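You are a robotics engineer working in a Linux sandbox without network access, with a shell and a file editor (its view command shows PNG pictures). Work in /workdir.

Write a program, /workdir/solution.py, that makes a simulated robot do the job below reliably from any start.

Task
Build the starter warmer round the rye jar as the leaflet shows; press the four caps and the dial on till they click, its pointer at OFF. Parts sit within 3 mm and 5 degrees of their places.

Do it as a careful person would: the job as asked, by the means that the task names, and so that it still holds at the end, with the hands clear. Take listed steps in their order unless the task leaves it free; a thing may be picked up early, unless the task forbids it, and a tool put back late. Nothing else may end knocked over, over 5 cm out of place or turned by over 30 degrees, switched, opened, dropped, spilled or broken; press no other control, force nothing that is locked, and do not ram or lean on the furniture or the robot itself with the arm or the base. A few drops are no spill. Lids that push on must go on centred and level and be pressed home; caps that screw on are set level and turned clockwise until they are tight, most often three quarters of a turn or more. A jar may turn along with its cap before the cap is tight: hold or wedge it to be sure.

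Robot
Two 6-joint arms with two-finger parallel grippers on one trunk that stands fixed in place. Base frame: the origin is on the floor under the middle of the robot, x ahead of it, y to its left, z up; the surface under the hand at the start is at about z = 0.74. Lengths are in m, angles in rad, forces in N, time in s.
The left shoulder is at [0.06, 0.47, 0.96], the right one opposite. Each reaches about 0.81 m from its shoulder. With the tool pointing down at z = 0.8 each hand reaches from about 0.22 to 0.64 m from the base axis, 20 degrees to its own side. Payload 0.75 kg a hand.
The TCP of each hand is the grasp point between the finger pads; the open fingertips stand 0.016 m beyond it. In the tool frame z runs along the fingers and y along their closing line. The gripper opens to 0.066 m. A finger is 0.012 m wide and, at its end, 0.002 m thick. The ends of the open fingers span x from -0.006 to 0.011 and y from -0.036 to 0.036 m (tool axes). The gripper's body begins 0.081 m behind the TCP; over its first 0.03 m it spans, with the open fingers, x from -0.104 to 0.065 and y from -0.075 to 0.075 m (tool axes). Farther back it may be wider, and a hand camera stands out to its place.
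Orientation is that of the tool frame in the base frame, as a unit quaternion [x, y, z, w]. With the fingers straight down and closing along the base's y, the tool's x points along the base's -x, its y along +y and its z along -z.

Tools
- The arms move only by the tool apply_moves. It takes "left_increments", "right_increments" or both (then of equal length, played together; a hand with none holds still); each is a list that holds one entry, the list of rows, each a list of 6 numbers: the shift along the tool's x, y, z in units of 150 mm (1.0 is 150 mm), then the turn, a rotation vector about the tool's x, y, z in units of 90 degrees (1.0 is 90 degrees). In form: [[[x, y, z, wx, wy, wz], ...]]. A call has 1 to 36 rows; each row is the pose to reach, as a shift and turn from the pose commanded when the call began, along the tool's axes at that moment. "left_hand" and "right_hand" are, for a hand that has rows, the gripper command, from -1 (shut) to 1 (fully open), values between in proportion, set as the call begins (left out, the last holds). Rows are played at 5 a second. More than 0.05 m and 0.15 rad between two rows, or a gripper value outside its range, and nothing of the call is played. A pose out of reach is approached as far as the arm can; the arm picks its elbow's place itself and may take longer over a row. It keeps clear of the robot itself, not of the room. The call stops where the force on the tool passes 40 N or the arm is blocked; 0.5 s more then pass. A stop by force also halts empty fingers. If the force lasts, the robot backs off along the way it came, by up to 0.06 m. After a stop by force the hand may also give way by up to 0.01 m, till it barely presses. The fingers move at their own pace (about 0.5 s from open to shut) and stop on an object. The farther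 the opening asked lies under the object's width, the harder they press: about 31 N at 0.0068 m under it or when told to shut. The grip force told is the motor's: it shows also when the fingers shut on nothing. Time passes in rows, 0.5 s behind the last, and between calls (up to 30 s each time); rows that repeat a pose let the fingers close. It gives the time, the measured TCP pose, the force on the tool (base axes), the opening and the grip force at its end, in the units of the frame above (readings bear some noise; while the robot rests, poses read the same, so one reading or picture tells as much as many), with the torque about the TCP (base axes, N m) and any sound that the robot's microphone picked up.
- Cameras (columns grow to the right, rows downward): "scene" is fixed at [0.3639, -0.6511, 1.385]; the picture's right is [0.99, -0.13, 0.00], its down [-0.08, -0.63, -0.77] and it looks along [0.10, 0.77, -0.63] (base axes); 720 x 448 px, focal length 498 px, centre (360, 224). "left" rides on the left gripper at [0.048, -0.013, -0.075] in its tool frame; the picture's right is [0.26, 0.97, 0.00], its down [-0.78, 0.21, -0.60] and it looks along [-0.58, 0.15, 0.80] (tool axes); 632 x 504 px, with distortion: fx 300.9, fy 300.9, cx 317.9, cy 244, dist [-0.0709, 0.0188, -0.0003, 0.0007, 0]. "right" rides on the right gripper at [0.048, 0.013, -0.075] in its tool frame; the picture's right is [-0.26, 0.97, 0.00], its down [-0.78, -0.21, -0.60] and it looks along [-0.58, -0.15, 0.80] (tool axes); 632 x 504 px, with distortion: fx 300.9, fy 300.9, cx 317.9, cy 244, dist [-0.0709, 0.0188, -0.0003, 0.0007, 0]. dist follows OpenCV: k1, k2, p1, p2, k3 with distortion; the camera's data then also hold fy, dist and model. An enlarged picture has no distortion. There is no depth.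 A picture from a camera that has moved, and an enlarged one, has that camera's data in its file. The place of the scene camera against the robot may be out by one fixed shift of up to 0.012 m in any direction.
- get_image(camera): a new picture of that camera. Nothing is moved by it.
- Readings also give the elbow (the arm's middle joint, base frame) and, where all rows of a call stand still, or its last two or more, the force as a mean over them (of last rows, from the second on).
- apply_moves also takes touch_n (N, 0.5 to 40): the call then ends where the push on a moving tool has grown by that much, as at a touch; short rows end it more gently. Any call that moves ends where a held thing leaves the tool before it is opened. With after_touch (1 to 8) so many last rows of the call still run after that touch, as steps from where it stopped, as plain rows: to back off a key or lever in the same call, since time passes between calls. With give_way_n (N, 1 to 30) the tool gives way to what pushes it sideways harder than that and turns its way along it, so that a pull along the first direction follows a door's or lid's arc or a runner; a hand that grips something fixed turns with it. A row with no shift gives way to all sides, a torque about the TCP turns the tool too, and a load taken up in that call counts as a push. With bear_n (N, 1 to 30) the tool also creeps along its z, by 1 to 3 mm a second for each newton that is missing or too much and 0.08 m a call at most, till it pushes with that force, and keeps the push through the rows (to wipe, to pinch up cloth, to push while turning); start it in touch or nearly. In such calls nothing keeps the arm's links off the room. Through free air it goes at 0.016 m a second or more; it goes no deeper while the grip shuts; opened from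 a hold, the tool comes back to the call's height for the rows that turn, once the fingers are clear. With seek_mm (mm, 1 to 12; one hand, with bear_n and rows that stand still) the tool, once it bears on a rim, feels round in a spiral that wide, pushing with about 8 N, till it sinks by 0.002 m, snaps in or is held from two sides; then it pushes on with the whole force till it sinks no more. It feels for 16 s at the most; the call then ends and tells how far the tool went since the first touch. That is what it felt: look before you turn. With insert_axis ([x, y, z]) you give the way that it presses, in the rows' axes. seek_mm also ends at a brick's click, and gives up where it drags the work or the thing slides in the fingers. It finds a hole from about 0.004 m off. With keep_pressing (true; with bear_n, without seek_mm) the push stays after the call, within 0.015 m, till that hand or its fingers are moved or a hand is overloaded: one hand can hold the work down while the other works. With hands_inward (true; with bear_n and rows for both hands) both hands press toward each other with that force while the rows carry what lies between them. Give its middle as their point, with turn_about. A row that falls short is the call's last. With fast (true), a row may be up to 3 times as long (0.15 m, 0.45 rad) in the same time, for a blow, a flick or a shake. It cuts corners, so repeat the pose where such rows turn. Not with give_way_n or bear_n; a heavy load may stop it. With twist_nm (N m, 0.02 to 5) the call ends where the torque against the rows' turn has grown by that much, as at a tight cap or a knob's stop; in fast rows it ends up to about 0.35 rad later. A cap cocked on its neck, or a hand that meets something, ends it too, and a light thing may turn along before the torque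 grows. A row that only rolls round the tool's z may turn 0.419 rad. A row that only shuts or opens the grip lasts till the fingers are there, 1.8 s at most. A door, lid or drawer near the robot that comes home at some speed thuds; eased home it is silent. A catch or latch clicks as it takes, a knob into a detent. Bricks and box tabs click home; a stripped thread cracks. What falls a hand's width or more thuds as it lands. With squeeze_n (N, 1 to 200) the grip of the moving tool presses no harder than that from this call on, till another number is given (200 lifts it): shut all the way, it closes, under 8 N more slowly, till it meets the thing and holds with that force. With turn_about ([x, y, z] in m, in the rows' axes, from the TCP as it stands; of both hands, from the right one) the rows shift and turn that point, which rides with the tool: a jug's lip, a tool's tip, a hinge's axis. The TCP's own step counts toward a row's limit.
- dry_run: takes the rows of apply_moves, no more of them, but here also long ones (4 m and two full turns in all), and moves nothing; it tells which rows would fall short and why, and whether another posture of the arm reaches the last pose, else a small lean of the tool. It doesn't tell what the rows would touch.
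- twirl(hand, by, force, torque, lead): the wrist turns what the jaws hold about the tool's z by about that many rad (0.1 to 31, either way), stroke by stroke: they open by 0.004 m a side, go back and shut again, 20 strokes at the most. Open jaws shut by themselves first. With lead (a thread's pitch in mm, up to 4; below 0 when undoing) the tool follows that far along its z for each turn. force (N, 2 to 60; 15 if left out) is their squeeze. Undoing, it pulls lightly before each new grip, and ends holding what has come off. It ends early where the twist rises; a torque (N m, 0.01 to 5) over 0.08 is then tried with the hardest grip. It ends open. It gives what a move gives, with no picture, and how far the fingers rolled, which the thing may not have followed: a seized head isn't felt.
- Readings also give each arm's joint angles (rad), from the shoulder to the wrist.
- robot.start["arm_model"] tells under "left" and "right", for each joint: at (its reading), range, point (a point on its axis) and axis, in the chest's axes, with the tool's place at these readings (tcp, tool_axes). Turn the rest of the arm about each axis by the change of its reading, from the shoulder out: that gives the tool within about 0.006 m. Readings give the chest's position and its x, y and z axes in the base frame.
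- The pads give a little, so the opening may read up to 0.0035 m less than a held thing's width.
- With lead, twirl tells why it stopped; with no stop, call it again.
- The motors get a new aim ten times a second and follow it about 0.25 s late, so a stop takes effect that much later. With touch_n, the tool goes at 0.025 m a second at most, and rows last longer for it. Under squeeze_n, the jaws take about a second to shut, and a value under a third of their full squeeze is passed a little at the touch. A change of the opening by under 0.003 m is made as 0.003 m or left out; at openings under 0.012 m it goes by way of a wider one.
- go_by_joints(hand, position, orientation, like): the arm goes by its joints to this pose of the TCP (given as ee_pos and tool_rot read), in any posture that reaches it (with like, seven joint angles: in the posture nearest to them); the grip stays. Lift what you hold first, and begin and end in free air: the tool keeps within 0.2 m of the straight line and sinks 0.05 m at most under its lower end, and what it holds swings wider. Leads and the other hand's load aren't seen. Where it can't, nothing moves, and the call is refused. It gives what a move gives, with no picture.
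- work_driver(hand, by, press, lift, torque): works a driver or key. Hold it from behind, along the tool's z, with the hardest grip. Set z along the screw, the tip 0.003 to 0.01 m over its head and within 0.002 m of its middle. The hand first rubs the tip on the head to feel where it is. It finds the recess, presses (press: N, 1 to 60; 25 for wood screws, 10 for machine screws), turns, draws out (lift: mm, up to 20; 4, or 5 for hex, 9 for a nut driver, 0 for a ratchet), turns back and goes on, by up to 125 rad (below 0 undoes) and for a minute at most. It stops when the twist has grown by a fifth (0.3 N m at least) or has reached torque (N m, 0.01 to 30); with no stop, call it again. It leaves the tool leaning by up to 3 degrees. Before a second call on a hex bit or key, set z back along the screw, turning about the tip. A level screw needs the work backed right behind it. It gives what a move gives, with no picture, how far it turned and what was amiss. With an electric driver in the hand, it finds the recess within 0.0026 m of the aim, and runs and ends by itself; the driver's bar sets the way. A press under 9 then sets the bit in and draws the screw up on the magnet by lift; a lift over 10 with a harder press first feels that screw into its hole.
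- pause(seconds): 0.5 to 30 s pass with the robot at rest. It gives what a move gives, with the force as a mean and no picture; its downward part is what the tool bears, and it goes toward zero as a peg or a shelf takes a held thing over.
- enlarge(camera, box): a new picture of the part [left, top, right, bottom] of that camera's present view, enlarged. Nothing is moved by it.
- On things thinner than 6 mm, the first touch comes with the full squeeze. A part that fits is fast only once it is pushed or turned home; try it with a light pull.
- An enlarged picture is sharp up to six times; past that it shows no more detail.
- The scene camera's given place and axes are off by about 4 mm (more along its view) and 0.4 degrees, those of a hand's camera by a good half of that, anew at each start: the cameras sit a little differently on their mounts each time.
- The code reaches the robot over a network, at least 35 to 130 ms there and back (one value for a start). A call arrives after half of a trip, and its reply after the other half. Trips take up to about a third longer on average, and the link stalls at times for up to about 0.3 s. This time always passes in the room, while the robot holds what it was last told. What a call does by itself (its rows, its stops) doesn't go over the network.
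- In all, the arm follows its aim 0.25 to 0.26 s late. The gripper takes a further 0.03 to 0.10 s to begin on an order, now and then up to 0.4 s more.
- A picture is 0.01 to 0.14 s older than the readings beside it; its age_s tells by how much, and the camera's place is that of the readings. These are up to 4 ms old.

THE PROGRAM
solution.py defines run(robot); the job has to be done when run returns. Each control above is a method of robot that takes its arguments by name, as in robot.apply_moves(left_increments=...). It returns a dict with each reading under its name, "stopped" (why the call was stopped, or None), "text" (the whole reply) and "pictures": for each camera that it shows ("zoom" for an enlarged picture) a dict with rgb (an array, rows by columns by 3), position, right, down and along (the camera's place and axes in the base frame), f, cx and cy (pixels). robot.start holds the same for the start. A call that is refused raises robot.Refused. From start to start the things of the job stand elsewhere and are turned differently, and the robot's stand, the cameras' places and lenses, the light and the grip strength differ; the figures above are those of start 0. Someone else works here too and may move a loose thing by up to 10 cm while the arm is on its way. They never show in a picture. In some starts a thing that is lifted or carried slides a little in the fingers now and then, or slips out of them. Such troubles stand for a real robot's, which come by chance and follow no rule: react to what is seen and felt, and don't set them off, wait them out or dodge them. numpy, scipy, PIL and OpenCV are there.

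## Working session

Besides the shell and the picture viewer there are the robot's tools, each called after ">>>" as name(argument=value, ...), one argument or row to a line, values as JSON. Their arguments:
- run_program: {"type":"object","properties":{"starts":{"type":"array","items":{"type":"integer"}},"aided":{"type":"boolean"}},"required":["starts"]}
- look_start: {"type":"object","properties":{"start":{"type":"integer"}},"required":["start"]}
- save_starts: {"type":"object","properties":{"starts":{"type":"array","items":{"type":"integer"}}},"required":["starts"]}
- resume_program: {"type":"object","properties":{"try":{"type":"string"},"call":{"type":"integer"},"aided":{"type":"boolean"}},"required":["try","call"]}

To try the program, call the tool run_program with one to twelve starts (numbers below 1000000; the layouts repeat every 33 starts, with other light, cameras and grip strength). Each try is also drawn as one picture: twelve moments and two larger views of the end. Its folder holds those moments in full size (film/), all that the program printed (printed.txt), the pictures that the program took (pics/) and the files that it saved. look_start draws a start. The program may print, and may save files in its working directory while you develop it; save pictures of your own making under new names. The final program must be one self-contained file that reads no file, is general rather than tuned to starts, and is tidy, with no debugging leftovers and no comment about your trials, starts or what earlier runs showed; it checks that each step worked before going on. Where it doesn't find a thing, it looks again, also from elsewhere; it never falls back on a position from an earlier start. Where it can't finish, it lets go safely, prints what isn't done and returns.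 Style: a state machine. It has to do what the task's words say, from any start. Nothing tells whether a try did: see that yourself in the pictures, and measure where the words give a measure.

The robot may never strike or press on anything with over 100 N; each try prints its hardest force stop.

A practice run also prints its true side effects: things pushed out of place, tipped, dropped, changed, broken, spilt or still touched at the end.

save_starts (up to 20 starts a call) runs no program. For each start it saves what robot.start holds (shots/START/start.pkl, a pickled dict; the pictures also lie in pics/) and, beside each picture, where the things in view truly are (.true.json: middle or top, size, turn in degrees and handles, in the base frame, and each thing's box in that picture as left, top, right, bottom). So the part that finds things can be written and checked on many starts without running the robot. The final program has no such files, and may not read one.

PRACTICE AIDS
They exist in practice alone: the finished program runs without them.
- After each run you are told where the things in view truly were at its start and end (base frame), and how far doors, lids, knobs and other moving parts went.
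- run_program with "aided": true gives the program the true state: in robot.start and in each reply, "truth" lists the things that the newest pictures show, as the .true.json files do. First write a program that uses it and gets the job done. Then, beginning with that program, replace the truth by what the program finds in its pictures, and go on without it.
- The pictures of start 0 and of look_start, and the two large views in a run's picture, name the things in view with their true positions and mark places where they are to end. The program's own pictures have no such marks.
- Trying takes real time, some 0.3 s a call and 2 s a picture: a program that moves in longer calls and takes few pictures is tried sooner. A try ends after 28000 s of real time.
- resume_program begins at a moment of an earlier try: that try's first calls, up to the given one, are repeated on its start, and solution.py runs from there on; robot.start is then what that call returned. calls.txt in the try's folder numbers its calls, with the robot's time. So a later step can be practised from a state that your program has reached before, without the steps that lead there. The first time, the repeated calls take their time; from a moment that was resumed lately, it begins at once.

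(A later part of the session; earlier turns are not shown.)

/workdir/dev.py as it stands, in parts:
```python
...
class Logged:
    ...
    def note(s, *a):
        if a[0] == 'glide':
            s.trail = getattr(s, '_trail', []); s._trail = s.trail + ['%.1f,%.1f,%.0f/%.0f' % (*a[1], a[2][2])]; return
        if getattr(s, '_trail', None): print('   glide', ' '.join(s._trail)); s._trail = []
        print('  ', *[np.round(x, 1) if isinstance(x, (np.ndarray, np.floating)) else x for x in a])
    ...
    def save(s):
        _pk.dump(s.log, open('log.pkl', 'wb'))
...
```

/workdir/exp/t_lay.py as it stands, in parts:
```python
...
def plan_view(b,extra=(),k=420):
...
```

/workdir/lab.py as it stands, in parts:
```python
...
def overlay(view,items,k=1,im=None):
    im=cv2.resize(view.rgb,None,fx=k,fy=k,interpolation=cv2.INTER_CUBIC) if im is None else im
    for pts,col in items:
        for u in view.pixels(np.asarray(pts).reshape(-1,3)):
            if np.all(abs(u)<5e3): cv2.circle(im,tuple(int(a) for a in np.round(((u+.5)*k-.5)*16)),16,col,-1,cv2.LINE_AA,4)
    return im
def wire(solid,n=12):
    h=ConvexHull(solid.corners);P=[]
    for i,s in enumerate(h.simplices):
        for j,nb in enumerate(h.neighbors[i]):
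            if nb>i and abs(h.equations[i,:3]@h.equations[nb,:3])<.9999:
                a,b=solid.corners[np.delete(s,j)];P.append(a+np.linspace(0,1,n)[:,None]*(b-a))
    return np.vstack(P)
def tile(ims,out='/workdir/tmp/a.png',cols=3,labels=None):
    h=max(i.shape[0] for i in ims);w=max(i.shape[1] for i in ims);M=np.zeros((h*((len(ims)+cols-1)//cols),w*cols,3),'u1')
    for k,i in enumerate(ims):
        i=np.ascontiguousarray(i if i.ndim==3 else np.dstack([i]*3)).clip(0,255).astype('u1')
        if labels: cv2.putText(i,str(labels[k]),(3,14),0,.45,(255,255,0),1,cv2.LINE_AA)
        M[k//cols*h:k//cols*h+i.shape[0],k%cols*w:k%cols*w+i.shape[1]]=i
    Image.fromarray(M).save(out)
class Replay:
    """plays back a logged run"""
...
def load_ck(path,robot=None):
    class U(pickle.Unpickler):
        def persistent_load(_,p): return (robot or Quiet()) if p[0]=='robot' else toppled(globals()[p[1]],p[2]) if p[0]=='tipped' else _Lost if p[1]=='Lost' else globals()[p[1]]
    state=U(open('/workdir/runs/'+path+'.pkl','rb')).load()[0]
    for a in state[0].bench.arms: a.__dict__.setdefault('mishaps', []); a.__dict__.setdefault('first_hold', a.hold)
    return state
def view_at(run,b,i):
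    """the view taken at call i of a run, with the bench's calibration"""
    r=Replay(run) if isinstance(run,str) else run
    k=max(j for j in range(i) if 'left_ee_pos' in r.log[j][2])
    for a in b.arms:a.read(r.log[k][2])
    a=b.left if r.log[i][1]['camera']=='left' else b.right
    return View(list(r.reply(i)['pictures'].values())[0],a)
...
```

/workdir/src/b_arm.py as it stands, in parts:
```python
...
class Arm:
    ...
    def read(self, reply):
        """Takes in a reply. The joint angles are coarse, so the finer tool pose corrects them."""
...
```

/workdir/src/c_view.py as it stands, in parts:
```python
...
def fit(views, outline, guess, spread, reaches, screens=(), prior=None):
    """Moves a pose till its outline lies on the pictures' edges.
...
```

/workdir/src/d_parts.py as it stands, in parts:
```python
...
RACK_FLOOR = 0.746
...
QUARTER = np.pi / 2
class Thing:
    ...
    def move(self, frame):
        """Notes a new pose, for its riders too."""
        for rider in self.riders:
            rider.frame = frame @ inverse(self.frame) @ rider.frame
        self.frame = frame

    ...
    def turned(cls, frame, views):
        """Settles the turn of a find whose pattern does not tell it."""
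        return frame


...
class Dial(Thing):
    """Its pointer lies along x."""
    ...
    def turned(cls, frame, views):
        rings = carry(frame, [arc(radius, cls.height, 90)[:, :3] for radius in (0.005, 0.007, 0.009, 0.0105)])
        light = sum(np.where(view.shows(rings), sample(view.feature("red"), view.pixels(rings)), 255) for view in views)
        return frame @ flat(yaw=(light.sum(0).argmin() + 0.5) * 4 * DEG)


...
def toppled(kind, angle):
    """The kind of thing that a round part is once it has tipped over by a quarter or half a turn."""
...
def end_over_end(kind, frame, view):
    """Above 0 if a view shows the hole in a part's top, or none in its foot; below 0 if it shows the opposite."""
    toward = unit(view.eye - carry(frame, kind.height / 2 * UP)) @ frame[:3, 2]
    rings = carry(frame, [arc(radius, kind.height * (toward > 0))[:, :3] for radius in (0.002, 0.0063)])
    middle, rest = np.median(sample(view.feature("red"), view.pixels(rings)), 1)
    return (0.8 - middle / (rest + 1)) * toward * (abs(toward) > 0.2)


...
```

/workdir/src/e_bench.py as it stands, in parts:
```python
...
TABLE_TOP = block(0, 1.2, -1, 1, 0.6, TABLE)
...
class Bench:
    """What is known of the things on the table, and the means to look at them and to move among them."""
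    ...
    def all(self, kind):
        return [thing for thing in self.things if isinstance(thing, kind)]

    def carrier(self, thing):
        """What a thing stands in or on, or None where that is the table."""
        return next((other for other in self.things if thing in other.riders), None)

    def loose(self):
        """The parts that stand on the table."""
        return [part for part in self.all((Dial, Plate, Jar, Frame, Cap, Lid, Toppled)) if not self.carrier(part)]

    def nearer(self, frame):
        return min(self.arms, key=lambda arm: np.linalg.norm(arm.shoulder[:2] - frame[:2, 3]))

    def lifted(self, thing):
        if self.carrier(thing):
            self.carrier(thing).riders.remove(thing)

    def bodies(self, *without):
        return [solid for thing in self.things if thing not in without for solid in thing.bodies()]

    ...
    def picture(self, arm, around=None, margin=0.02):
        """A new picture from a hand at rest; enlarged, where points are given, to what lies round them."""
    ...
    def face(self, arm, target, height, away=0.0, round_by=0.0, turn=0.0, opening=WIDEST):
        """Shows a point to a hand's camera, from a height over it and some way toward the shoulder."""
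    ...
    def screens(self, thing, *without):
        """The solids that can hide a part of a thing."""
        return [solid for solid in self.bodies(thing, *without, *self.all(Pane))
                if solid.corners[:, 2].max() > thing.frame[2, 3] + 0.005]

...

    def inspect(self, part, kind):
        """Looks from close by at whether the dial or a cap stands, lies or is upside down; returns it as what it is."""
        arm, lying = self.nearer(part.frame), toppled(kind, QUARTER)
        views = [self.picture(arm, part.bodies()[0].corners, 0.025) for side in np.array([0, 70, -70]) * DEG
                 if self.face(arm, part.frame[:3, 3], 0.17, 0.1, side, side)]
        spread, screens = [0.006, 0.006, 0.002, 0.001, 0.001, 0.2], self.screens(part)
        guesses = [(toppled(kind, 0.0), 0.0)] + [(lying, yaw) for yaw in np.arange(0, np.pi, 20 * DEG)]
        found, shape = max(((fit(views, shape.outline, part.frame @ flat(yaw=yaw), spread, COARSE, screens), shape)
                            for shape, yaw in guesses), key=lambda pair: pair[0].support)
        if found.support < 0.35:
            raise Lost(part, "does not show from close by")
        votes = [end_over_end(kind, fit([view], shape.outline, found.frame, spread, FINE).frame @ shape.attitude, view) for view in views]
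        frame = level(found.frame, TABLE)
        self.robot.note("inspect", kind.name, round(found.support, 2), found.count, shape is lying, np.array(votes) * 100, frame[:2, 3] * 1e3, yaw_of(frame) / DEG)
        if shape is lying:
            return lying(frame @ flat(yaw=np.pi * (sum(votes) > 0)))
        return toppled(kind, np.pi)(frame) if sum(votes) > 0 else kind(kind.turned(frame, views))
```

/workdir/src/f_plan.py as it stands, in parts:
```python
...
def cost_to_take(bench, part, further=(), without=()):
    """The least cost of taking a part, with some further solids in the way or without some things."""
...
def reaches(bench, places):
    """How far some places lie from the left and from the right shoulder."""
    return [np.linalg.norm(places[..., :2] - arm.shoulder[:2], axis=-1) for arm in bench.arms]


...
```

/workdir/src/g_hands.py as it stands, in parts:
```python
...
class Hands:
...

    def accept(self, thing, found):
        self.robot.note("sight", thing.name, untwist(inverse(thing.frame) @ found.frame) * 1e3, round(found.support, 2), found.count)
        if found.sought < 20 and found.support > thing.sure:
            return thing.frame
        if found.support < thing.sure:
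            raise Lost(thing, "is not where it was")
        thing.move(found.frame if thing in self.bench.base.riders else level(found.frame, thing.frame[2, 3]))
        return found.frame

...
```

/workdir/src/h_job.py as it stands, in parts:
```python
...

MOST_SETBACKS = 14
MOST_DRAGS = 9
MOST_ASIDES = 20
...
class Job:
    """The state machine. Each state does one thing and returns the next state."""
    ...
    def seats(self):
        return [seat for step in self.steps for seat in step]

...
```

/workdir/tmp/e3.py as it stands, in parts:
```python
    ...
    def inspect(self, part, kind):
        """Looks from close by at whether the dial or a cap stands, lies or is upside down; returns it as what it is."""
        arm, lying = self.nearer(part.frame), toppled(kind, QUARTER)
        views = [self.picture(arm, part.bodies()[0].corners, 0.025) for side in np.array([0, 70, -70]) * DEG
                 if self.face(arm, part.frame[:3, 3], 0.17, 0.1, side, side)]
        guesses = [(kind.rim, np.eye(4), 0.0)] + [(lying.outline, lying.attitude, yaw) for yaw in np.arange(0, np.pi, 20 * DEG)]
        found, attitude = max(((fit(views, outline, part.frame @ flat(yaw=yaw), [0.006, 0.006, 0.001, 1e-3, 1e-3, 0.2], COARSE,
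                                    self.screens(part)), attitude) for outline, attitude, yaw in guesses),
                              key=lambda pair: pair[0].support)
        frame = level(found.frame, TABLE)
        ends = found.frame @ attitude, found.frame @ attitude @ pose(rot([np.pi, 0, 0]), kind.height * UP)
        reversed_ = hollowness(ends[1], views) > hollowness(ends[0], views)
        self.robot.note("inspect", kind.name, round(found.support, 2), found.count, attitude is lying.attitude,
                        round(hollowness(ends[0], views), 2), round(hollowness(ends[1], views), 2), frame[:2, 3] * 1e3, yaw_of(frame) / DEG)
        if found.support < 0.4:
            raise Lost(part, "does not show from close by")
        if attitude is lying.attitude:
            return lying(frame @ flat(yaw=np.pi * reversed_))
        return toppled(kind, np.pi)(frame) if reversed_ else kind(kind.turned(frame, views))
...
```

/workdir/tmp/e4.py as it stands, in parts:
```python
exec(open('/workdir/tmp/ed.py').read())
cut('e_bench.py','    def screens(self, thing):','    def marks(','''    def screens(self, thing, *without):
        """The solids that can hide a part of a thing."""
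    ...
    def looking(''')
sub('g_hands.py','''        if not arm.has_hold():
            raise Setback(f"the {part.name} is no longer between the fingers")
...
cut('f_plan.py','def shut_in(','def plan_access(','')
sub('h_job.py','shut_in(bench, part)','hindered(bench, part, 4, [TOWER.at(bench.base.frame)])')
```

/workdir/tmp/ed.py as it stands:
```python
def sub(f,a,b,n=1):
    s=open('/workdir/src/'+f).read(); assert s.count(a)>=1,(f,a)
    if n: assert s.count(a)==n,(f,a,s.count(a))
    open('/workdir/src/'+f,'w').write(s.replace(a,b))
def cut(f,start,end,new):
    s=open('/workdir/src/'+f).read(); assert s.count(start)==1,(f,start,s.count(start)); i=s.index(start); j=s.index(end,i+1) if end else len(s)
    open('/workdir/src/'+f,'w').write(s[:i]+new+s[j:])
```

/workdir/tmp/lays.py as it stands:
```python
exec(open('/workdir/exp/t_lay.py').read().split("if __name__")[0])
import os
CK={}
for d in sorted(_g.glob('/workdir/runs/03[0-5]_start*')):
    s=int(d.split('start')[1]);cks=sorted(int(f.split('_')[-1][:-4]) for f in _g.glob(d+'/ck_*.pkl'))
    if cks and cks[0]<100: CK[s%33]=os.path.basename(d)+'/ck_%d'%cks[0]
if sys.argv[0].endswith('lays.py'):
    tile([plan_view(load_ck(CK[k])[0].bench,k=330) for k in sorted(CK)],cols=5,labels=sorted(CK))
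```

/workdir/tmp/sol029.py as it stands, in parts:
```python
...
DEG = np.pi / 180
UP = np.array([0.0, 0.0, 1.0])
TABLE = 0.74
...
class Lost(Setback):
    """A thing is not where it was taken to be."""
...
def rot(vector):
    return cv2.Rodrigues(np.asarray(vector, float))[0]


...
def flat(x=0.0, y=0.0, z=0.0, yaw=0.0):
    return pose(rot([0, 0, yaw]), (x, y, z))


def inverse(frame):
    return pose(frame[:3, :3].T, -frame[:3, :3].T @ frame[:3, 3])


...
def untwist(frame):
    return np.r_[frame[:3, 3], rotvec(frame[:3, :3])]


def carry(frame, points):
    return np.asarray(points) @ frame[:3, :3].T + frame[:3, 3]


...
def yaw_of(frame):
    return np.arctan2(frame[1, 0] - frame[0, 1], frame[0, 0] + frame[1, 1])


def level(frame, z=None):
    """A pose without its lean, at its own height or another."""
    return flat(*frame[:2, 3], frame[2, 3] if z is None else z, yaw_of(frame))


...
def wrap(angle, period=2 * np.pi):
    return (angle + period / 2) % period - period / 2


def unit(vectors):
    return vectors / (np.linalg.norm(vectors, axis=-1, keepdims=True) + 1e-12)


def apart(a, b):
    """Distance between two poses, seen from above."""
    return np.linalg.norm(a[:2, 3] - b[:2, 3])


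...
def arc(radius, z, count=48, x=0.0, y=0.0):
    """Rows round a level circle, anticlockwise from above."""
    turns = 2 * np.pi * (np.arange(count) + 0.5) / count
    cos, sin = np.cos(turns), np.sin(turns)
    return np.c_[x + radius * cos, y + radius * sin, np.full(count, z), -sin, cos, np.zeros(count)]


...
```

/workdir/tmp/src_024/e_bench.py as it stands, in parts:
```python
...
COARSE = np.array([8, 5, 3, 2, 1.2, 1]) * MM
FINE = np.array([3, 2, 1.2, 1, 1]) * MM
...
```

```bash
cd /workdir; python3 - <<'E'
exec(open('/workdir/tmp/ed.py').read())
cut('g_hands.py','    def accept(self, thing, found):','        thing.move(found.frame if thing','''    def accept(self, thing, found):
        """Takes on a fit as a thing's pose, unless too little of the thing is in view to tell."""
        self.robot.note("sight", thing.name, untwist(inverse(thing.frame) @ found.frame) * 1e3, round(found.support, 2), found.count)
        if found.sought < 17:
            return thing.frame
        if found.support < thing.sure:
            raise Lost(thing, "is not where it was")
''')
cut('e_bench.py','        spread, screens = [0.006, 0.006, 0.002, 0.001, 0.001, 0.2]',None,'''        spread, screens, tries = [0.006, 0.006, 0.002, 0.001, 0.001, 0.2], self.screens(part), []
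        for shape, yaw in [(toppled(kind, 0.0), 0.0)] + [(lying, yaw) for yaw in np.arange(0, np.pi, 20 * DEG)]:
            frame = fit(views, shape.outline, part.frame @ flat(yaw=yaw), spread, COARSE, screens).frame
            fits = [fit([view], shape.outline, frame, spread, FINE, screens) for view in views]
            tries.append((sum(found.support for found in fits), shape, level(frame, TABLE), fits))
        support, shape, frame, fits = max(tries, key=lambda each: each[0])
        self.robot.note("inspect", kind.name, round(support, 2), shape is lying, frame[:2, 3] * 1e3, yaw_of(frame) / DEG)
        if support <= 0.5 * len(views):
            raise Lost(part, "does not show from close by")
        reversed_ = sum(end_over_end(kind, found.frame @ shape.attitude, view) for found, view in zip(fits, views)) > 0
        if shape is lying:
            return lying(frame @ flat(yaw=np.pi * reversed_))
        return toppled(kind, np.pi)(frame) if reversed_ else kind(kind.turned(frame, views))
''')
sub('e_bench.py','reversed_','flipped',0)
sub('h_job.py','MOST_SETBACKS = 14','MOST_SETBACKS = 20')
E
grep -n "inspect" runs/03[345]_start*/trace.txt | cut -c1-200
```

```text
runs/034_start49/trace.txt:22:   inspect cap 1.0 120 False [-16.1 -15.9] [322.9  10.8] -2.0
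runs/034_start49/trace.txt:67:   inspect dial 0.87 173 True [  0.   -6.7 -10.1] [377.3 315.8] -111.8
runs/034_start49/trace.txt:77:   inspect dial 0.82 160 True [ 0.  -8.6 -9.5] [371.1 335.8] -112.6
runs/034_start49/trace.txt:88:   inspect dial 0.74 143 False [-16.  -16.3 -16.5] [377.9 366.3] 70.5
runs/034_start49/trace.txt:99:   inspect cap 0.76 140 True [-0.   7.2  0.8] [ 491.7 -210.7] 121.8
runs/034_start49/trace.txt:108:   inspect cap 0.93 168 False [-14.3 -16.9 -15. ] [ 519.1 -213. ] 15.0
runs/034_start50/trace.txt:67:   inspect dial 0.78 150 False [-16. -16. -16.] [478.2 -91.7] -129.6
runs/034_start50/trace.txt:78:   inspect cap 0.77 96 True [-0.  -8.5] [ 330.2 -165.3] -29.9
runs/034_start50/trace.txt:88:   inspect cap 0.95 114 False [62.1 59.5] [ 337.9 -166.7] -14.2
runs/034_start50/trace.txt:97:   inspect cap 0.9 168 True [-4.3 -9.9 -7.3] [ 347.7 -165.6] 164.4
runs/034_start50/trace.txt:106:   inspect cap 1.0 180 False [-16.  -16.5 -15.2] [ 352.  -165.7] 1.5
runs/034_start51/trace.txt:46:   inspect dial 0.97 62 False [-15.4] [309.  220.6] 108.6
runs/034_start51/trace.txt:56:   inspect cap 0.75 140 True [ 0.   7.7 -5.8] [ 518.8 -231.7] 121.4
runs/034_start51/trace.txt:66:   inspect cap 1.0 180 False [60.1 61.7 53.8] [ 518.9 -230.2] 0.1
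runs/034_start51/trace.txt:75:   inspect cap 0.73 136 True [ -0.   -5.6 -18.6] [ 513.8 -227.5] -43.5
runs/034_start51/trace.txt:84:   inspect cap 0.92 165 False [-15.3 -14.5 -15.1] [ 542.3 -226.5] -5.2
runs/034_start52/trace.txt:27:   inspect dial 1.0 64 False [-16.3] [296.2 185. ] -82.8
runs/034_start52/trace.txt:34:   inspect cap 0.62 112 False [-15.9 -15.3 -16.5] [ 430.1 -237.9] -5.7
runs/034_start77/trace.txt:63:   inspect dial 0.89 174 True [-0.  -9.7 -8.6] [ 374.1 -152.4] -46.3
runs/034_start77/trace.txt:73:   inspect dial 0.67 128 False [37.8 38.6 38.4] [ 370.7 -148.5] 81.7
runs/034_start77/trace.txt:79:   inspect dial 0.97 62 False [38.4] [ 309.1 -209.4] -47.8
runs/034_start77/trace.txt:89:   inspect dial 0.88 175 True [  0.  -12.8  -8.9] [ 373.3 -156.3] 130.5
runs/034_start77/trace.txt:98:   inspect dial 0.64 123 False [-16.7 -17.2 -16.6] [ 373.7 -149.5] -79.5
runs/034_start77/trace.txt:108:   inspect cap 0.83 152 True [  0.  -30.4  -7.7] [ 421. -232.] 120.9
runs/034_start77/trace.txt:117:   inspect cap 1.0 180 False [-16.5 -15.6 -15.6] [ 416.8 -230.1] -14.0
runs/034_start79/trace.txt:47:   inspect cap 0.84 151 False [-16.  -15.3 -15.3] [395.2 278.9] -12.7
runs/034_start79/trace.txt:70:   inspect dial 0.8 158 True [ -0.  -10.7   2.2] [409.8 333.2] -127.2
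runs/035_start69/trace.txt:79:   inspect dial 0.63 121 False [-16.2 -16.6 -15.5] [364.5 199.3] 140.4
runs/035_start85/trace.txt:22:   inspect cap 0.73 131 False [-15.5 -15.8 -16.3] [514.6 -72.7] -4.2
```

```bash
cd /workdir; cat > exp/t_insp.py <<'E'
"""re-runs Bench.inspect on the recorded pictures of earlier runs"""
exec(open('/workdir/lab.py').read())
import re,os
for d in sorted(_g.glob('/workdir/runs/03[45]_start*')):
    run=os.path.basename(d);lines=open(d+'/trace.txt').read().split('\n');r=None
    for k,l in enumerate(lines):
        if 'inspect' not in l: continue
        r=r or Replay(run)
        n=int(next(re.match(r'@(\d+)',x)[1] for x in lines[k:] if re.match(r'@(\d+) ',x)))
        m=re.match(r'\s+inspect (\w+) \S+ \d+ (\w+) \[(.*?)\] \[(.*?)\] (\S+)',l);nv=len(m[3].split())
        ids=[i for i in r.files if i<=n and r.log[i][0]=='enlarge' and r.log[i][1]['camera']!='scene'];ids=sorted(ids)[-nv:]
        b=load_ck(run+'/ck_%d'%n)[0].bench;kind=globals()[m[1].capitalize()];xy=np.array(m[4].split(),float)/1e3
        part=min((t for t in b.things if isinstance(t,(kind,Toppled))),key=lambda t:np.linalg.norm(t.frame[:2,3]-xy))
        part.frame=flat(xy[0]+.002,xy[1]-.002,TABLE,.3)
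        views=[view_at(r,b,i) for i in ids];it=iter(views);left=[True]*nv+[False]*3
        b.face=lambda *a:left.pop(0);b.picture=lambda *a:next(it)
        print(run,l.strip()[8:90])
        try: t=b.inspect(part,kind);print('      ->',t.name,getattr(t,'tip',0),round(yaw_of(t.frame)/DEG))
        except Lost as e: print('  LOST',e)
E
python3 exp/t_insp.py 2>&1 | paste - - - | sed 's/\s\+/ /g' | cut -c1-200
```

```text
034_start49 cap 1.0 120 False [-16.1 -15.9] [322.9 10.8] -2.0 inspect cap 2.0 False [322.9 10.7] 23.5 -> cap 0 23
034_start49 dial 0.87 173 True [ 0. -6.7 -10.1] [377.3 315.8] -111.8 inspect dial 2.67 True [377.6 317. ] 68.5 -> toppled dial 1.5707963267948966 69
034_start49 dial 0.82 160 True [ 0. -8.6 -9.5] [371.1 335.8] -112.6 inspect dial 2.57 True [371.7 336.9] 66.5 -> toppled dial 1.5707963267948966 67
034_start49 dial 0.74 143 False [-16. -16.3 -16.5] [377.9 366.3] 70.5 inspect dial 2.58 False [377.9 366.3] 22.7 -> dial 0 73
034_start49 cap 0.76 140 True [-0. 7.2 0.8] [ 491.7 -210.7] 121.8 inspect cap 2.46 True [ 491.7 -210.9] 120.8 -> toppled cap 1.5707963267948966 -59
034_start49 cap 0.93 168 False [-14.3 -16.9 -15. ] [ 519.1 -213. ] 15.0 inspect cap 3.0 False [ 519.1 -212.9] -1.2 -> cap 0 -1
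034_start50 dial 0.78 150 False [-16. -16. -16.] [478.2 -91.7] -129.6 inspect dial 2.77 False [478.2 -91.7] 30.8 -> dial 0 -135
034_start50 cap 0.77 96 True [-0. -8.5] [ 330.2 -165.3] -29.9 inspect cap 1.69 True [ 330.1 -165.3] -29.0 -> toppled cap 1.5707963267948966 -29
034_start50 cap 0.95 114 False [62.1 59.5] [ 337.9 -166.7] -14.2 inspect cap 2.0 False [ 337.9 -166.7] 8.3 -> toppled cap 3.141592653589793 8
034_start50 cap 0.9 168 True [-4.3 -9.9 -7.3] [ 347.7 -165.6] 164.4 inspect cap 3.0 True [ 347.7 -165.6] 164.4 -> toppled cap 1.5707963267948966 164
034_start50 cap 1.0 180 False [-16. -16.5 -15.2] [ 352. -165.7] 1.5 inspect cap 3.0 False [ 352. -165.6] 28.8 -> cap 0 29
034_start51 dial 0.97 62 False [-15.4] [309. 220.6] 108.6 inspect dial 0.97 False [308.9 220.6] 18.2 -> dial 0 108
034_start51 cap 0.75 140 True [ 0. 7.7 -5.8] [ 518.8 -231.7] 121.4 inspect cap 2.48 True [ 518.8 -231.7] 121.4 -> toppled cap 1.5707963267948966 -59
034_start51 cap 1.0 180 False [60.1 61.7 53.8] [ 518.9 -230.2] 0.1 inspect cap 3.0 False [ 518.9 -230.2] 11.5 -> toppled cap 3.141592653589793 12
034_start51 cap 0.73 136 True [ -0. -5.6 -18.6] [ 513.8 -227.5] -43.5 inspect cap 2.08 True [ 513.2 -227. ] 136.8 -> toppled cap 1.5707963267948966 -43
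034_start51 cap 0.92 165 False [-15.3 -14.5 -15.1] [ 542.3 -226.5] -5.2 inspect cap 3.0 False [ 542.3 -226.5] 11.0 -> cap 0 11
034_start52 dial 1.0 64 False [-16.3] [296.2 185. ] -82.8 inspect dial 1.0 False [296.2 185. ] 21.4 -> dial 0 -89
034_start52 cap 0.62 112 False [-15.9 -15.3 -16.5] [ 430.1 -237.9] -5.7 inspect cap 3.0 False [ 430. -237.9] 20.0 -> cap 0 20
034_start77 dial 0.89 174 True [-0. -9.7 -8.6] [ 374.1 -152.4] -46.3 inspect dial 2.74 True [ 373.2 -151.9] 121.7 -> toppled dial 1.5707963267948966 122
034_start77 dial 0.67 128 False [37.8 38.6 38.4] [ 370.7 -148.5] 81.7 inspect dial 2.92 False [ 370.7 -148.5] 31.4 -> toppled dial 3.141592653589793 31
034_start77 dial 0.97 62 False [38.4] [ 309.1 -209.4] -47.8 inspect dial 0.94 False [ 309.1 -209.5] 13.6 -> toppled dial 3.141592653589793 14
034_start77 dial 0.88 175 True [ 0. -12.8 -8.9] [ 373.3 -156.3] 130.5 inspect dial 2.82 True [ 373.3 -156.3] 130.4 -> toppled dial 1.5707963267948966 130
034_start77 dial 0.64 123 False [-16.7 -17.2 -16.6] [ 373.7 -149.5] -79.5 inspect dial 2.56 False [ 373.7 -149.6] 19.5 -> dial 0 -79
034_start77 cap 0.83 152 True [ 0. -30.4 -7.7] [ 421. -232.] 120.9 inspect cap 2.82 True [ 421. -232.] 119.8 -> toppled cap 1.5707963267948966 120
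034_start77 cap 1.0 180 False [-16.5 -15.6 -15.6] [ 416.8 -230.1] -14.0 inspect cap 3.0 False [ 416.8 -230.1] 10.7 -> cap 0 11
034_start79 cap 0.84 151 False [-16. -15.3 -15.3] [395.2 278.9] -12.7 inspect cap 3.0 False [395.2 278.9] 23.9 -> cap 0 24
034_start79 dial 0.8 158 True [ -0. -10.7 2.2] [409.8 333.2] -127.2 inspect dial 2.59 True [410.5 334.2] 52.3 -> toppled dial 1.5707963267948966 52
035_start69 dial 0.63 121 False [-16.2 -16.6 -15.5] [364.5 199.3] 140.4 inspect dial 2.88 False [364.5 199.4] -8.6 -> dial 0 145
035_start85 cap 0.73 131 False [-15.5 -15.8 -16.3] [514.6 -72.7] -4.2 inspect cap 3.0 False [514.6 -72.7] 36.9 -> cap 0 37
```

```bash
cd /workdir; cat > tmp/i2.py <<'E'
exec(open('/workdir/lab.py').read())
import re
ims=[]
for run,ln,xy,yaw in (('034_start49',67,(.3773,.3158),-111.8),('034_start77',63,(.3741,-.1524),-46.3),('034_start79',70,(.4098,.3332),-127.2)):
    lines=open('/workdir/runs/'+run+'/trace.txt').read().split('\n');r=Replay(run)
    n=int(next(re.match(r'@(\d+)',x)[1] for x in lines[ln:] if re.match(r'@(\d+) ',x)))
    ids=sorted(i for i in r.files if i<=n and r.log[i][0]=='enlarge' and r.log[i][1]['camera']!='scene')[-3:]
    b=load_ck(run+'/ck_%d'%n)[0].bench;views=[view_at(r,b,i) for i in ids];shape=toppled(Dial,QUARTER);spread=[0.006, 0.006, 0.002, 0.001, 0.001, 0.2]
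    for y in (yaw,yaw+180):
        f=fit(views,shape.outline,flat(*xy,TABLE,y*DEG),spread,COARSE).frame
        fs=[fit([v],shape.outline,f,spread,FINE) for v in views]
        print(run,y,[round(x.support,2) for x in fs],[round(100*end_over_end(Dial,x.frame@shape.attitude,v),1) for x,v in zip(fs,views)],[round(yaw_of(x.frame)/DEG) for x in fs])
    for v,x in zip(views,fs):
        F=x.frame@shape.attitude;toward=unit(v.eye-carry(F,Dial.height/2*UP))@F[:3,2]
        ims.append(overlay(v,[(carry(F,arc(q,Dial.height*(toward>0))[:,:3]),(0,255,0)) for q in (.002,.0063)])[100:400,150:480])
tile(ims,cols=3)
E
python3 tmp/i2.py
```

```text
034_start49 -111.8 [0.88, 0.95, 0.94] [np.float64(0.0), np.float64(-6.7), np.float64(-10.1)] [-112, -111, -111]
034_start49 68.2 [0.8, 0.95, 0.91] [np.float64(-0.0), np.float64(8.8), np.float64(-11.0)] [68, 69, 68]
034_start77 -46.3 [0.88, 1.0, 0.98] [np.float64(-0.0), np.float64(-9.7), np.float64(-8.6)] [-47, -46, -47]
034_start77 133.7 [0.78, 0.95, 0.98] [np.float64(0.0), np.float64(8.9), np.float64(-10.7)] [134, 134, 133]
034_start79 -127.2 [0.86, 0.91, 0.95] [np.float64(-0.0), np.float64(-10.7), np.float64(2.2)] [-127, -127, -127]
034_start79 52.8 [0.76, 0.98, 0.85] [np.float64(0.0), np.float64(10.0), np.float64(-11.3)] [53, 53, 51]
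```

View /workdir/tmp/a.png

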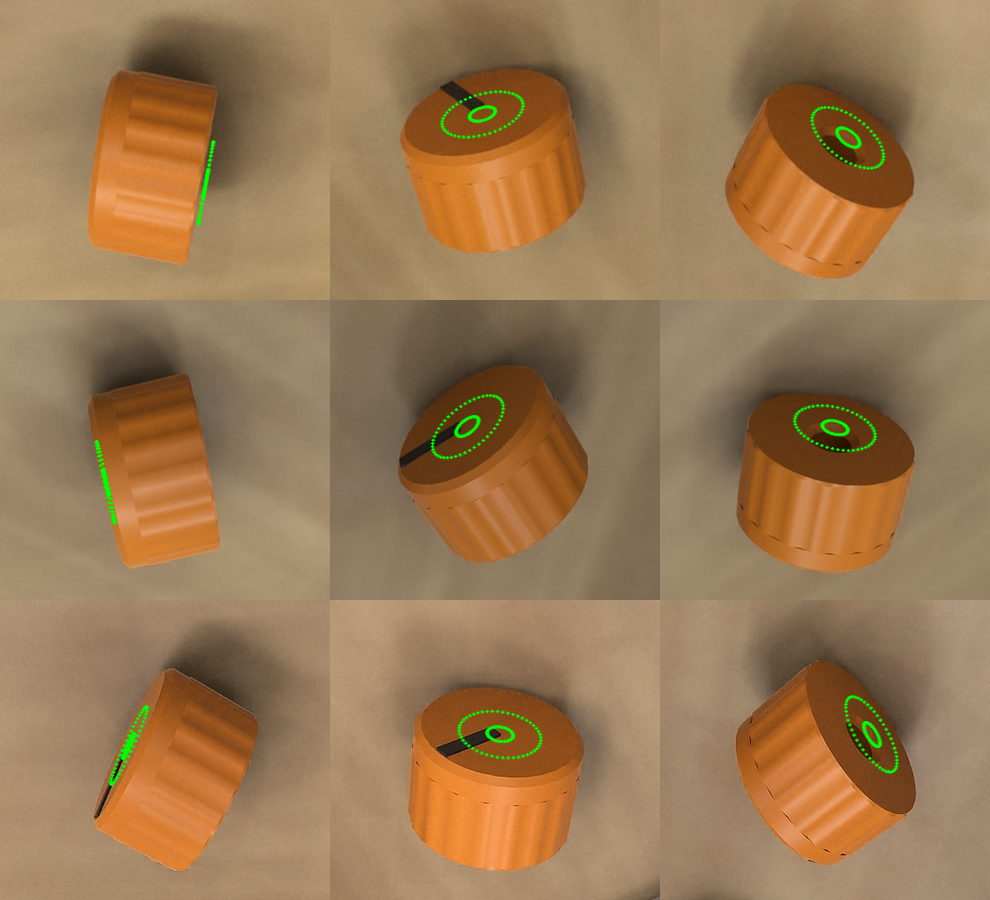

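```bash
cd /workdir; python3 - <<'E'
exec(open('/workdir/tmp/ed.py').read())
cut('e_bench.py','    def inspect(self, part, kind):',None,'''    def inspect(self, part, kind):
        """Looks from close by at whether the dial or a cap stands, lies or is upside down; returns it as what it is."""
        arm = self.nearer(part.frame)
        views = [self.picture(arm, part.bodies()[0].corners, 0.025) for side in np.array([0, 70, -70]) * DEG
                 if self.face(arm, part.frame[:3, 3], 0.17, 0.1, side, side)]
        spread, screens, tries = [0.006, 0.006, 0.002, 0.001, 0.001, 0.2], self.screens(part), []
        for tip, yaw in [(0.0, 0.0), (np.pi, 0.0)] + [(QUARTER, yaw) for yaw in np.arange(0, 360, 20) * DEG]:
            shape, merit = toppled(kind, tip), 0.0
            frame = fit(views, shape.outline, part.frame @ flat(yaw=yaw), spread, COARSE, screens).frame
            for view in views:
                found = fit([view], shape.outline, frame, spread, FINE, screens)
                merit += (found.support - end_over_end(kind, found.frame @ shape.attitude, view)) / len(views)
            tries.append((merit, shape(level(frame, TABLE))))
        merit, best = max(tries, key=lambda each: each[0])
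        self.robot.note("inspect", kind.name, round(merit, 2), best.tip, best.frame[:2, 3] * 1e3, yaw_of(best.frame) / DEG)
        if merit < 0.55:
            raise Lost(part, "does not show from close by")
        return best if best.tip else kind(kind.turned(best.frame, views))
''')
E
time python3 exp/t_insp.py 2>&1 | paste - - - | sed 's/\s\+/ /g;s/1.5707963267948966/Q/g;s/3.141592653589793/PI/g' | cut -c5-200
```

```text
start49 cap 1.0 120 False [-16.1 -15.9] [322.9 10.8] -2.0 inspect cap 1.2 0.0 [322.9 10.7] 23.5 -> cap 0 23
start49 dial 0.87 173 True [ 0. -6.7 -10.1] [377.3 315.8] -111.8 inspect dial 1.0 Q [377.3 315.8] -111.8 -> toppled dial Q -112
start49 dial 0.82 160 True [ 0. -8.6 -9.5] [371.1 335.8] -112.6 inspect dial 1.0 Q [371.1 335.8] -112.5 -> toppled dial Q -113
start49 dial 0.74 143 False [-16. -16.3 -16.5] [377.9 366.3] 70.5 inspect dial 1.0 0.0 [377.9 366.3] 22.7 -> dial 0 73
start49 cap 0.76 140 True [-0. 7.2 0.8] [ 491.7 -210.7] 121.8 inspect cap 1.0 Q [ 492. -211.2] -59.8 -> toppled cap Q -60
start49 cap 0.93 168 False [-14.3 -16.9 -15. ] [ 519.1 -213. ] 15.0 inspect cap 1.2 0.0 [ 519.1 -212.9] -1.2 -> cap 0 -1
start50 dial 0.78 150 False [-16. -16. -16.] [478.2 -91.7] -129.6 inspect dial 1.1 0.0 [478.2 -91.7] 30.8 -> dial 0 -135
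start50 cap 0.77 96 True [-0. -8.5] [ 330.2 -165.3] -29.9 inspect cap 0.9 Q [ 330.2 -165.4] -30.5 -> toppled cap Q -30
start50 cap 0.95 114 False [62.1 59.5] [ 337.9 -166.7] -14.2 inspect cap 1.6 PI [ 337.9 -166.8] 20.1 -> toppled cap PI 20
start50 cap 0.9 168 True [-4.3 -9.9 -7.3] [ 347.7 -165.6] 164.4 inspect cap 1.1 Q [ 347.7 -165.6] 164.6 -> toppled cap Q 165
start50 cap 1.0 180 False [-16. -16.5 -15.2] [ 352. -165.7] 1.5 inspect cap 1.2 0.0 [ 352. -165.6] 28.8 -> cap 0 29
start51 dial 0.97 62 False [-15.4] [309. 220.6] 108.6 inspect dial 1.1 0.0 [308.9 220.6] 18.2 -> dial 0 108
start51 cap 0.75 140 True [ 0. 7.7 -5.8] [ 518.8 -231.7] 121.4 inspect cap 1.0 Q [ 519.3 -231.8] -59.5 -> toppled cap Q -60
start51 cap 1.0 180 False [60.1 61.7 53.8] [ 518.9 -230.2] 0.1 inspect cap 1.6 PI [ 518.9 -230.2] 11.6 -> toppled cap PI 12
start51 cap 0.73 136 True [ -0. -5.6 -18.6] [ 513.8 -227.5] -43.5 inspect cap 1.0 Q [ 513.7 -227.5] -44.9 -> toppled cap Q -45
start51 cap 0.92 165 False [-15.3 -14.5 -15.1] [ 542.3 -226.5] -5.2 inspect cap 1.2 0.0 [ 542.3 -226.5] 11.0 -> cap 0 11
start52 dial 1.0 64 False [-16.3] [296.2 185. ] -82.8 inspect dial 1.2 0.0 [296.2 185. ] 21.4 -> dial 0 -89
start52 cap 0.62 112 False [-15.9 -15.3 -16.5] [ 430.1 -237.9] -5.7 inspect cap 1.2 0.0 [ 430. -237.9] 20.0 -> cap 0 20
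start77 dial 0.89 174 True [-0. -9.7 -8.6] [ 374.1 -152.4] -46.3 inspect dial 1.0 Q [ 374.1 -152.4] -46.2 -> toppled dial Q -46
start77 dial 0.67 128 False [37.8 38.6 38.4] [ 370.7 -148.5] 81.7 inspect dial 1.4 PI [ 370.7 -148.5] 25.4 -> toppled dial PI 25
start77 dial 0.97 62 False [38.4] [ 309.1 -209.4] -47.8 inspect dial 1.4 PI [ 309.4 -210.1] 15.6 -> toppled dial PI 16
start77 dial 0.88 175 True [ 0. -12.8 -8.9] [ 373.3 -156.3] 130.5 inspect dial 1.0 Q [ 373.3 -156.3] 130.5 -> toppled dial Q 130
start77 dial 0.64 123 False [-16.7 -17.2 -16.6] [ 373.7 -149.5] -79.5 inspect dial 1.0 0.0 [ 373.7 -149.6] 19.5 -> dial 0 -79
start77 cap 0.83 152 True [ 0. -30.4 -7.7] [ 421. -232.] 120.9 inspect cap 1.1 Q [ 421. -232.] 121.0 -> toppled cap Q 121
start77 cap 1.0 180 False [-16.5 -15.6 -15.6] [ 416.8 -230.1] -14.0 inspect cap 1.2 0.0 [ 416.8 -230.1] 10.7 -> cap 0 11
start79 cap 0.84 151 False [-16. -15.3 -15.3] [395.2 278.9] -12.7 inspect cap 1.2 0.0 [395.2 278.9] 23.9 -> cap 0 24
start79 dial 0.8 158 True [ -0. -10.7 2.2] [409.8 333.2] -127.2 inspect dial 0.9 Q [409.8 333.2] -127.2 -> toppled dial Q -127
start69 dial 0.63 121 False [-16.2 -16.6 -15.5] [364.5 199.3] 140.4 inspect dial 1.1 0.0 [364.5 199.4] -8.6 -> dial 0 145
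start85 cap 0.73 131 False [-15.5 -15.8 -16.3] [514.6 -72.7] -4.2 inspect cap 1.2 0.0 [514.6 -72.7] 36.9 -> cap 0 37
real	1m6.630s
user	1m6.593s
sys	0m0.182s
```

```bash
cd /workdir; cat > exp/t_syn.py <<'E'
"""offline planner on made-up mixes of the known layouts: python3 exp/t_syn.py FROM TO"""
exec(open('/workdir/tmp/lays.py').read().split("if sys.argv[0]")[0])
import copy
KNOWN={k:load_ck(v)[0].bench for k,v in CK.items()}
def gap(a,b):
    pa=np.vstack([wire(s,8) for s in a.bodies()[:4]]);pb=np.vstack([wire(s,8) for s in b.bodies()[:4]]);pa[:,2]=pb[:,2]=TABLE+.002
    return min(min(s.gap(pa).min() for s in b.bodies()),min(s.gap(pb).min() for s in a.bodies()),apart(a.frame,b.frame)-.04 if Frame in(type(a),type(b)) else 1)
def made_up(seed):
    rng=np.random.default_rng(seed);ks=list(KNOWN)
    while True:
        a=int(rng.choice(ks));b=load_ck(CK[a])[0].bench;done=b.all(Leaflet);ok=True
        for t in b.all(PostRack)+b.all(PaneRack)+[b.base]+b.loose():
            for n in range(60):
                src=KNOWN[a] if isinstance(t,Rack) and rng.random()<.5 else KNOWN[int(rng.choice(ks))]
                o=src.all(type(t));o=o[rng.integers(len(o))].frame
                yaw=yaw_of(o)+rng.normal(0,.08) if isinstance(t,(Rack,Base)) else rng.uniform(-3,3)
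                t.move(flat(*o[:2,3]+rng.normal(0,.012,2),o[2,3],yaw));t.home=t.frame
                p=np.vstack([s.corners for s in t.bodies()]);p[:,2]=TABLE
                if b.clutter.gap(p).min()>.012 and all(gap(t,x)>(.018 if t.radius>.08 and x.radius>.08 else .012) for x in done): break
            else: ok=False;break
            done.append(t)
        if ok: b.stands=[b.base.frame];return b,rng
class Dry(Job):
    def __init__(s,b,rng):
        Bench_=globals()['Bench'];globals()['Bench']=lambda r:b
        Job.__init__(s,s);globals()['Bench']=Bench_;s.out=[];b.calibrate=lambda n:b.stands.append(b.base.frame);s.pic=None;s.worst=0;s.rng=rng
        s.moves=int(rng.integers(0,12))
    class Refused(Exception):pass
    def state(s,*a):pass
    def drag(s):
        d=s.plan;s.drags+=1;t=d.thing
        s.out.append('[%s %s t%.0f %.0fmm %.0fdeg]'%(t.name,d.arm.name[0],np.arcsin(-d.hold[2,0])/DEG,apart(d.path[-1],t.frame)*1e3,wrap(yaw_of(d.path[-1])-yaw_of(t.frame))/DEG));t.move(d.path[-1]);return s.arrange
    def nudge(s,t):
        b=s.bench;start=t.frame
        for n in range(50):
            t.frame=flat(*rot([0,0,s.rng.uniform(0,7)])@[s.rng.uniform(.03,.1),0,0])@start
            p=np.vstack([x.corners for x in t.bodies()]);p[:,2]=TABLE
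            if b.clutter.gap(p).min()>.02 and min(reaches(b,t.frame[:,3]))<.7 and all(gap(t,x)>.02 for x in b.things if x is not t and not b.carrier(x)): s.out.append('<moved %s>'%t.name);return
        t.frame=start
    def pick(s):
        p,b=s.plan,s.bench
        if not p.part.racked:
            s.moves-=1
            if s.moves==-1: s.nudge(p.part);return s.arrange
        s.asides+=not s.seat
        if s.asides>MOST_ASIDES: s.out.append('TOO MANY');return None
        if s.seat and s.pic is None:s.pic=plan_view(b,s.old,330)
        s.out.append(('%s:%s%.0f' if s.seat else '(%s %s%.0f)')%(type(p.part).__name__[:3],p.arm.name[0],p.cost))
        if s.seat: s.worst=max(s.worst,p.cost)
        b.lifted(p.part);p.part.frame=p.target
        if s.seat: s.seat.part,s.seat.done=p.part,True;b.base.riders.append(p.part)
        return s.choose if s.seat else s.onward
    def recover(s):s.out.append('FAIL %s'%s.trouble);return None
    def finish(s):return None
def one(seed):
    b,rng=made_up(seed);first=plan_view(b,k=330);j=Dry(b,rng);j.old=b.base.bodies();t0=time.time();j.run(j.arrange)
    off=[(round(apart(r.frame,r.home)*1e3),round(wrap(yaw_of(r.frame)-yaw_of(r.home))/DEG)) for r in b.all(Rack)]
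    good=all(x.done for x in j.seats()) and max(o[0] for o in off)<47
    print(seed,'ok' if good else 'BAD','worst %.0f'%j.worst,' '.join(j.out),np.round(reaches(b,b.base.frame[:,3]),3),off,'%.0fs'%(time.time()-t0),flush=True)
    Image.fromarray(np.hstack([first,plan_view(b,j.old,330)])).save('/workdir/tmp/syn/%d.png'%seed);return j
if sys.argv[0].endswith('t_syn.py'):
    for seed in (range(int(sys.argv[1]),int(sys.argv[2])) if sys.argv[1]!='-' else map(int,sys.argv[2:])): one(seed)
E
mkdir -p tmp/syn; (timeout 500 python3 exp/t_syn.py 0 30 > tmp/syn_a.txt 2>&1 &); timeout 500 python3 exp/t_syn.py 30 60 > tmp/syn_b.txt 2>&1; sleep 5; cat tmp/syn_a.txt tmp/syn_b.txt | grep -c " ok "; cat tmp/syn_a.txt tmp/syn_b.txt | grep -v " ok " | cut -c1-400;  cat tmp/syn_a.txt tmp/syn_b.txt | grep " ok " | awk '{printf "%s:%s(%s) ",$1,$4,$NF}'
```

```text
36
Setback: the pane cannot be brought to its place.
20 BAD worst 1 (Cap r0) [base l t20 131mm 72deg] (Cap l1) (Cap l1) [base l t-0 28mm 12deg] Dia:l1 <moved heat plate> Pla:l0 (Jar r7) Jar:l0 Pos:l0 Pos:l0 Pos:l0 Pos:l0 Pan:l1 Pan:l1 Pan:l1 FAIL the pane cannot be brought to its place [0.499 0.594] [(0, 0), (0, 0)] 22s
0:4(30s) 1:3(15s) 2:6(16s) 3:3(22s) 4:4(32s) 5:6(29s) 6:4(13s) 7:2(17s) 8:5(36s) 9:3(25s) 10:4(20s) 11:4(18s) 12:3(8s) 13:5(27s) 14:3(18s) 15:3(12s) 16:4(28s) 17:3(17s) 18:3(39s) 19:4(32s) 30:3(24s) 31:5(47s) 32:5(32s) 33:6(14s) 34:6(46s) 35:5(22s) 36:5(36s) 37:3(26s) 38:2(20s) 39:6(25s) 40:4(47s) 41:3(22s) 42:5(35s) 43:4(33s) 44:5(28s) 45:5(30s) 
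```

```bash
cd /workdir; cat exp/t_why.py; cat > tmp/s1.py <<'E'
exec(open('/workdir/exp/t_syn.py').read())
j=one(int(sys.argv[1]));b=j.bench
for p in b.all((Pane,Post)):
    if p not in b.base.riders: print(p.name,p.frame[:2,3],np.round(reaches(b,p.frame[:,3]),3),round(yaw_of(p.frame)/DEG),cost_to_take(b,p))
for s in j.seats():
    if not s.done: print(s.kind.name,(b.base.frame@s.place)[:2,3],np.round(reaches(b,(b.base.frame@s.place)[:,3]),3));break
print([(round(yaw_of(r.frame)/DEG),r.frame[:2,3]) for r in b.all((Rack,Base))])
E
python3 tmp/s1.py 20; cp tmp/syn/20.png tmp/a.png
```

```text
exec(open('/workdir/lab.py').read())
job=load_ck(sys.argv[1])[0];b=job.bench
step=next(s for s in job.steps if not all(x.done for x in s))
for seat in [s for s in step if not s.done]:
    parts=[p for p in b.all(seat.kind) if p not in b.base.riders]
    print('seat',(b.base.frame@seat.place)[:3,3],'reach',reaches(b,(b.base.frame@seat.place)[:,3]),'parts',[(p.frame[:2,3],reaches(b,p.frame[:,3])) for p in parts])
    for tilting,taking,part,arm,hold in ways_to_take(b,parts):
        if taking<np.inf:
            o=[]
            for _,t in seat.targets(b.base.frame):
                end=t@hold;tools=[raised(end,u) for u in (seat.rise+HOVER,seat.rise/2,0)];js=[arm.solve(x) for x in tools]
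                if any(j is None for j in js): o.append('unreach');continue
                js=np.array(js);bulk=np.vstack([arm.bulk(j,hand_balls(part.opening())) for j in js])
                o.append('bend %.2f wr %.2f roll %.2f clr %.1f cost %.1f'%(js[:,2].min(),js[:,4].min(),abs(js[:,5]).max(),clearance(bulk,b.obstacles(part))*1e3,strain(arm,tools,part.opening(),b.obstacles(part))))
            print(arm.name,'tilt %.0f take %.1f'%(np.arcsin(-hold[2,0])/DEG,taking),o)
Setback: the pane cannot be brought to its place.
20 BAD worst 1 (Cap r0) [base l t20 131mm 72deg] (Cap l1) (Cap l1) [base l t-0 28mm 12deg] Dia:l1 <moved heat plate> Pla:l0 (Jar r7) Jar:l0 Pos:l0 Pos:l0 Pos:l0 Pos:l0 Pan:l1 Pan:l1 Pan:l1 FAIL the pane cannot be brought to its place [0.499 0.594] [(0, 0), (0, 0)] 19s
pane [0.628 0.302] [0.592 0.958] 79 inf
pane [0.339 0.105] [0.459 0.639]
[(-2, array([0.338, 0.055])), (79, array([0.562, 0.315])), (98, array([0.492, 0.467]))]
```

View /workdir/tmp/a.png

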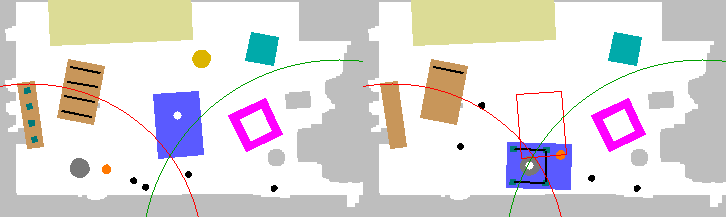

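```bash
cd /workdir; cat > tmp/s2.py <<'E'
exec(open('/workdir/tmp/lays.py').read().split("if sys.argv[0]")[0])
for k in sorted(CK)[::2]:
    b=load_ck(CK[k])[0].bench;b.things=[];b.obstacles=lambda *a:[TABLE_TOP];row=[]
    for kind,offs in ((Pane,(0,10,25)),(Post,(0,45))):
      for off in offs:
        o=[]
        for r in np.arange(.56,.66,.004):
            p=kind(flat(*(b.left.shoulder[:2]+r*np.array([np.cos(-.35),np.sin(-.35)])),RACK_FLOOR,-.35+QUARTER+off*DEG))
            c=cost_to_take(b,p)
            if c==np.inf:break
            o.append((r,c))
        row.append('%s%d %.3f/%.1f'%(kind.name,off,*o[-1]))
    print(k,*row)
E
python3 tmp/s2.py
```

```text
0 pane0 0.584/2.3 pane10 0.596/5.4 pane25 0.620/5.1 post0 0.616/2.4 post45 0.648/5.7
2 pane0 0.584/2.4 pane10 0.596/5.4 pane25 0.620/5.2 post0 0.616/2.5 post45 0.648/5.7
4 pane0 0.584/2.4 pane10 0.596/5.5 pane25 0.620/5.2 post0 0.616/2.5 post45 0.648/5.7
6 pane0 0.580/1.8 pane10 0.596/5.5 pane25 0.620/5.2 post0 0.616/2.6 post45 0.644/5.1
8 pane0 0.580/1.9 pane10 0.592/3.3 pane25 0.620/5.4 post0 0.616/2.7 post45 0.644/5.2
10 pane0 0.584/2.4 pane10 0.596/5.5 pane25 0.620/5.2 post0 0.616/2.5 post45 0.644/5.1
12 pane0 0.580/1.8 pane10 0.596/5.6 pane25 0.620/5.3 post0 0.616/2.6 post45 0.644/5.1
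14 pane0 0.584/2.4 pane10 0.596/5.5 pane25 0.620/5.2 post0 0.616/2.5 post45 0.644/5.1
16 pane0 0.584/2.2 pane10 0.596/4.2 pane25 0.620/5.1 post0 0.616/2.4 post45 0.648/5.6
18 pane0 0.580/1.9 pane10 0.596/5.6 pane25 0.620/5.3 post0 0.616/2.6 post45 0.644/5.2
```

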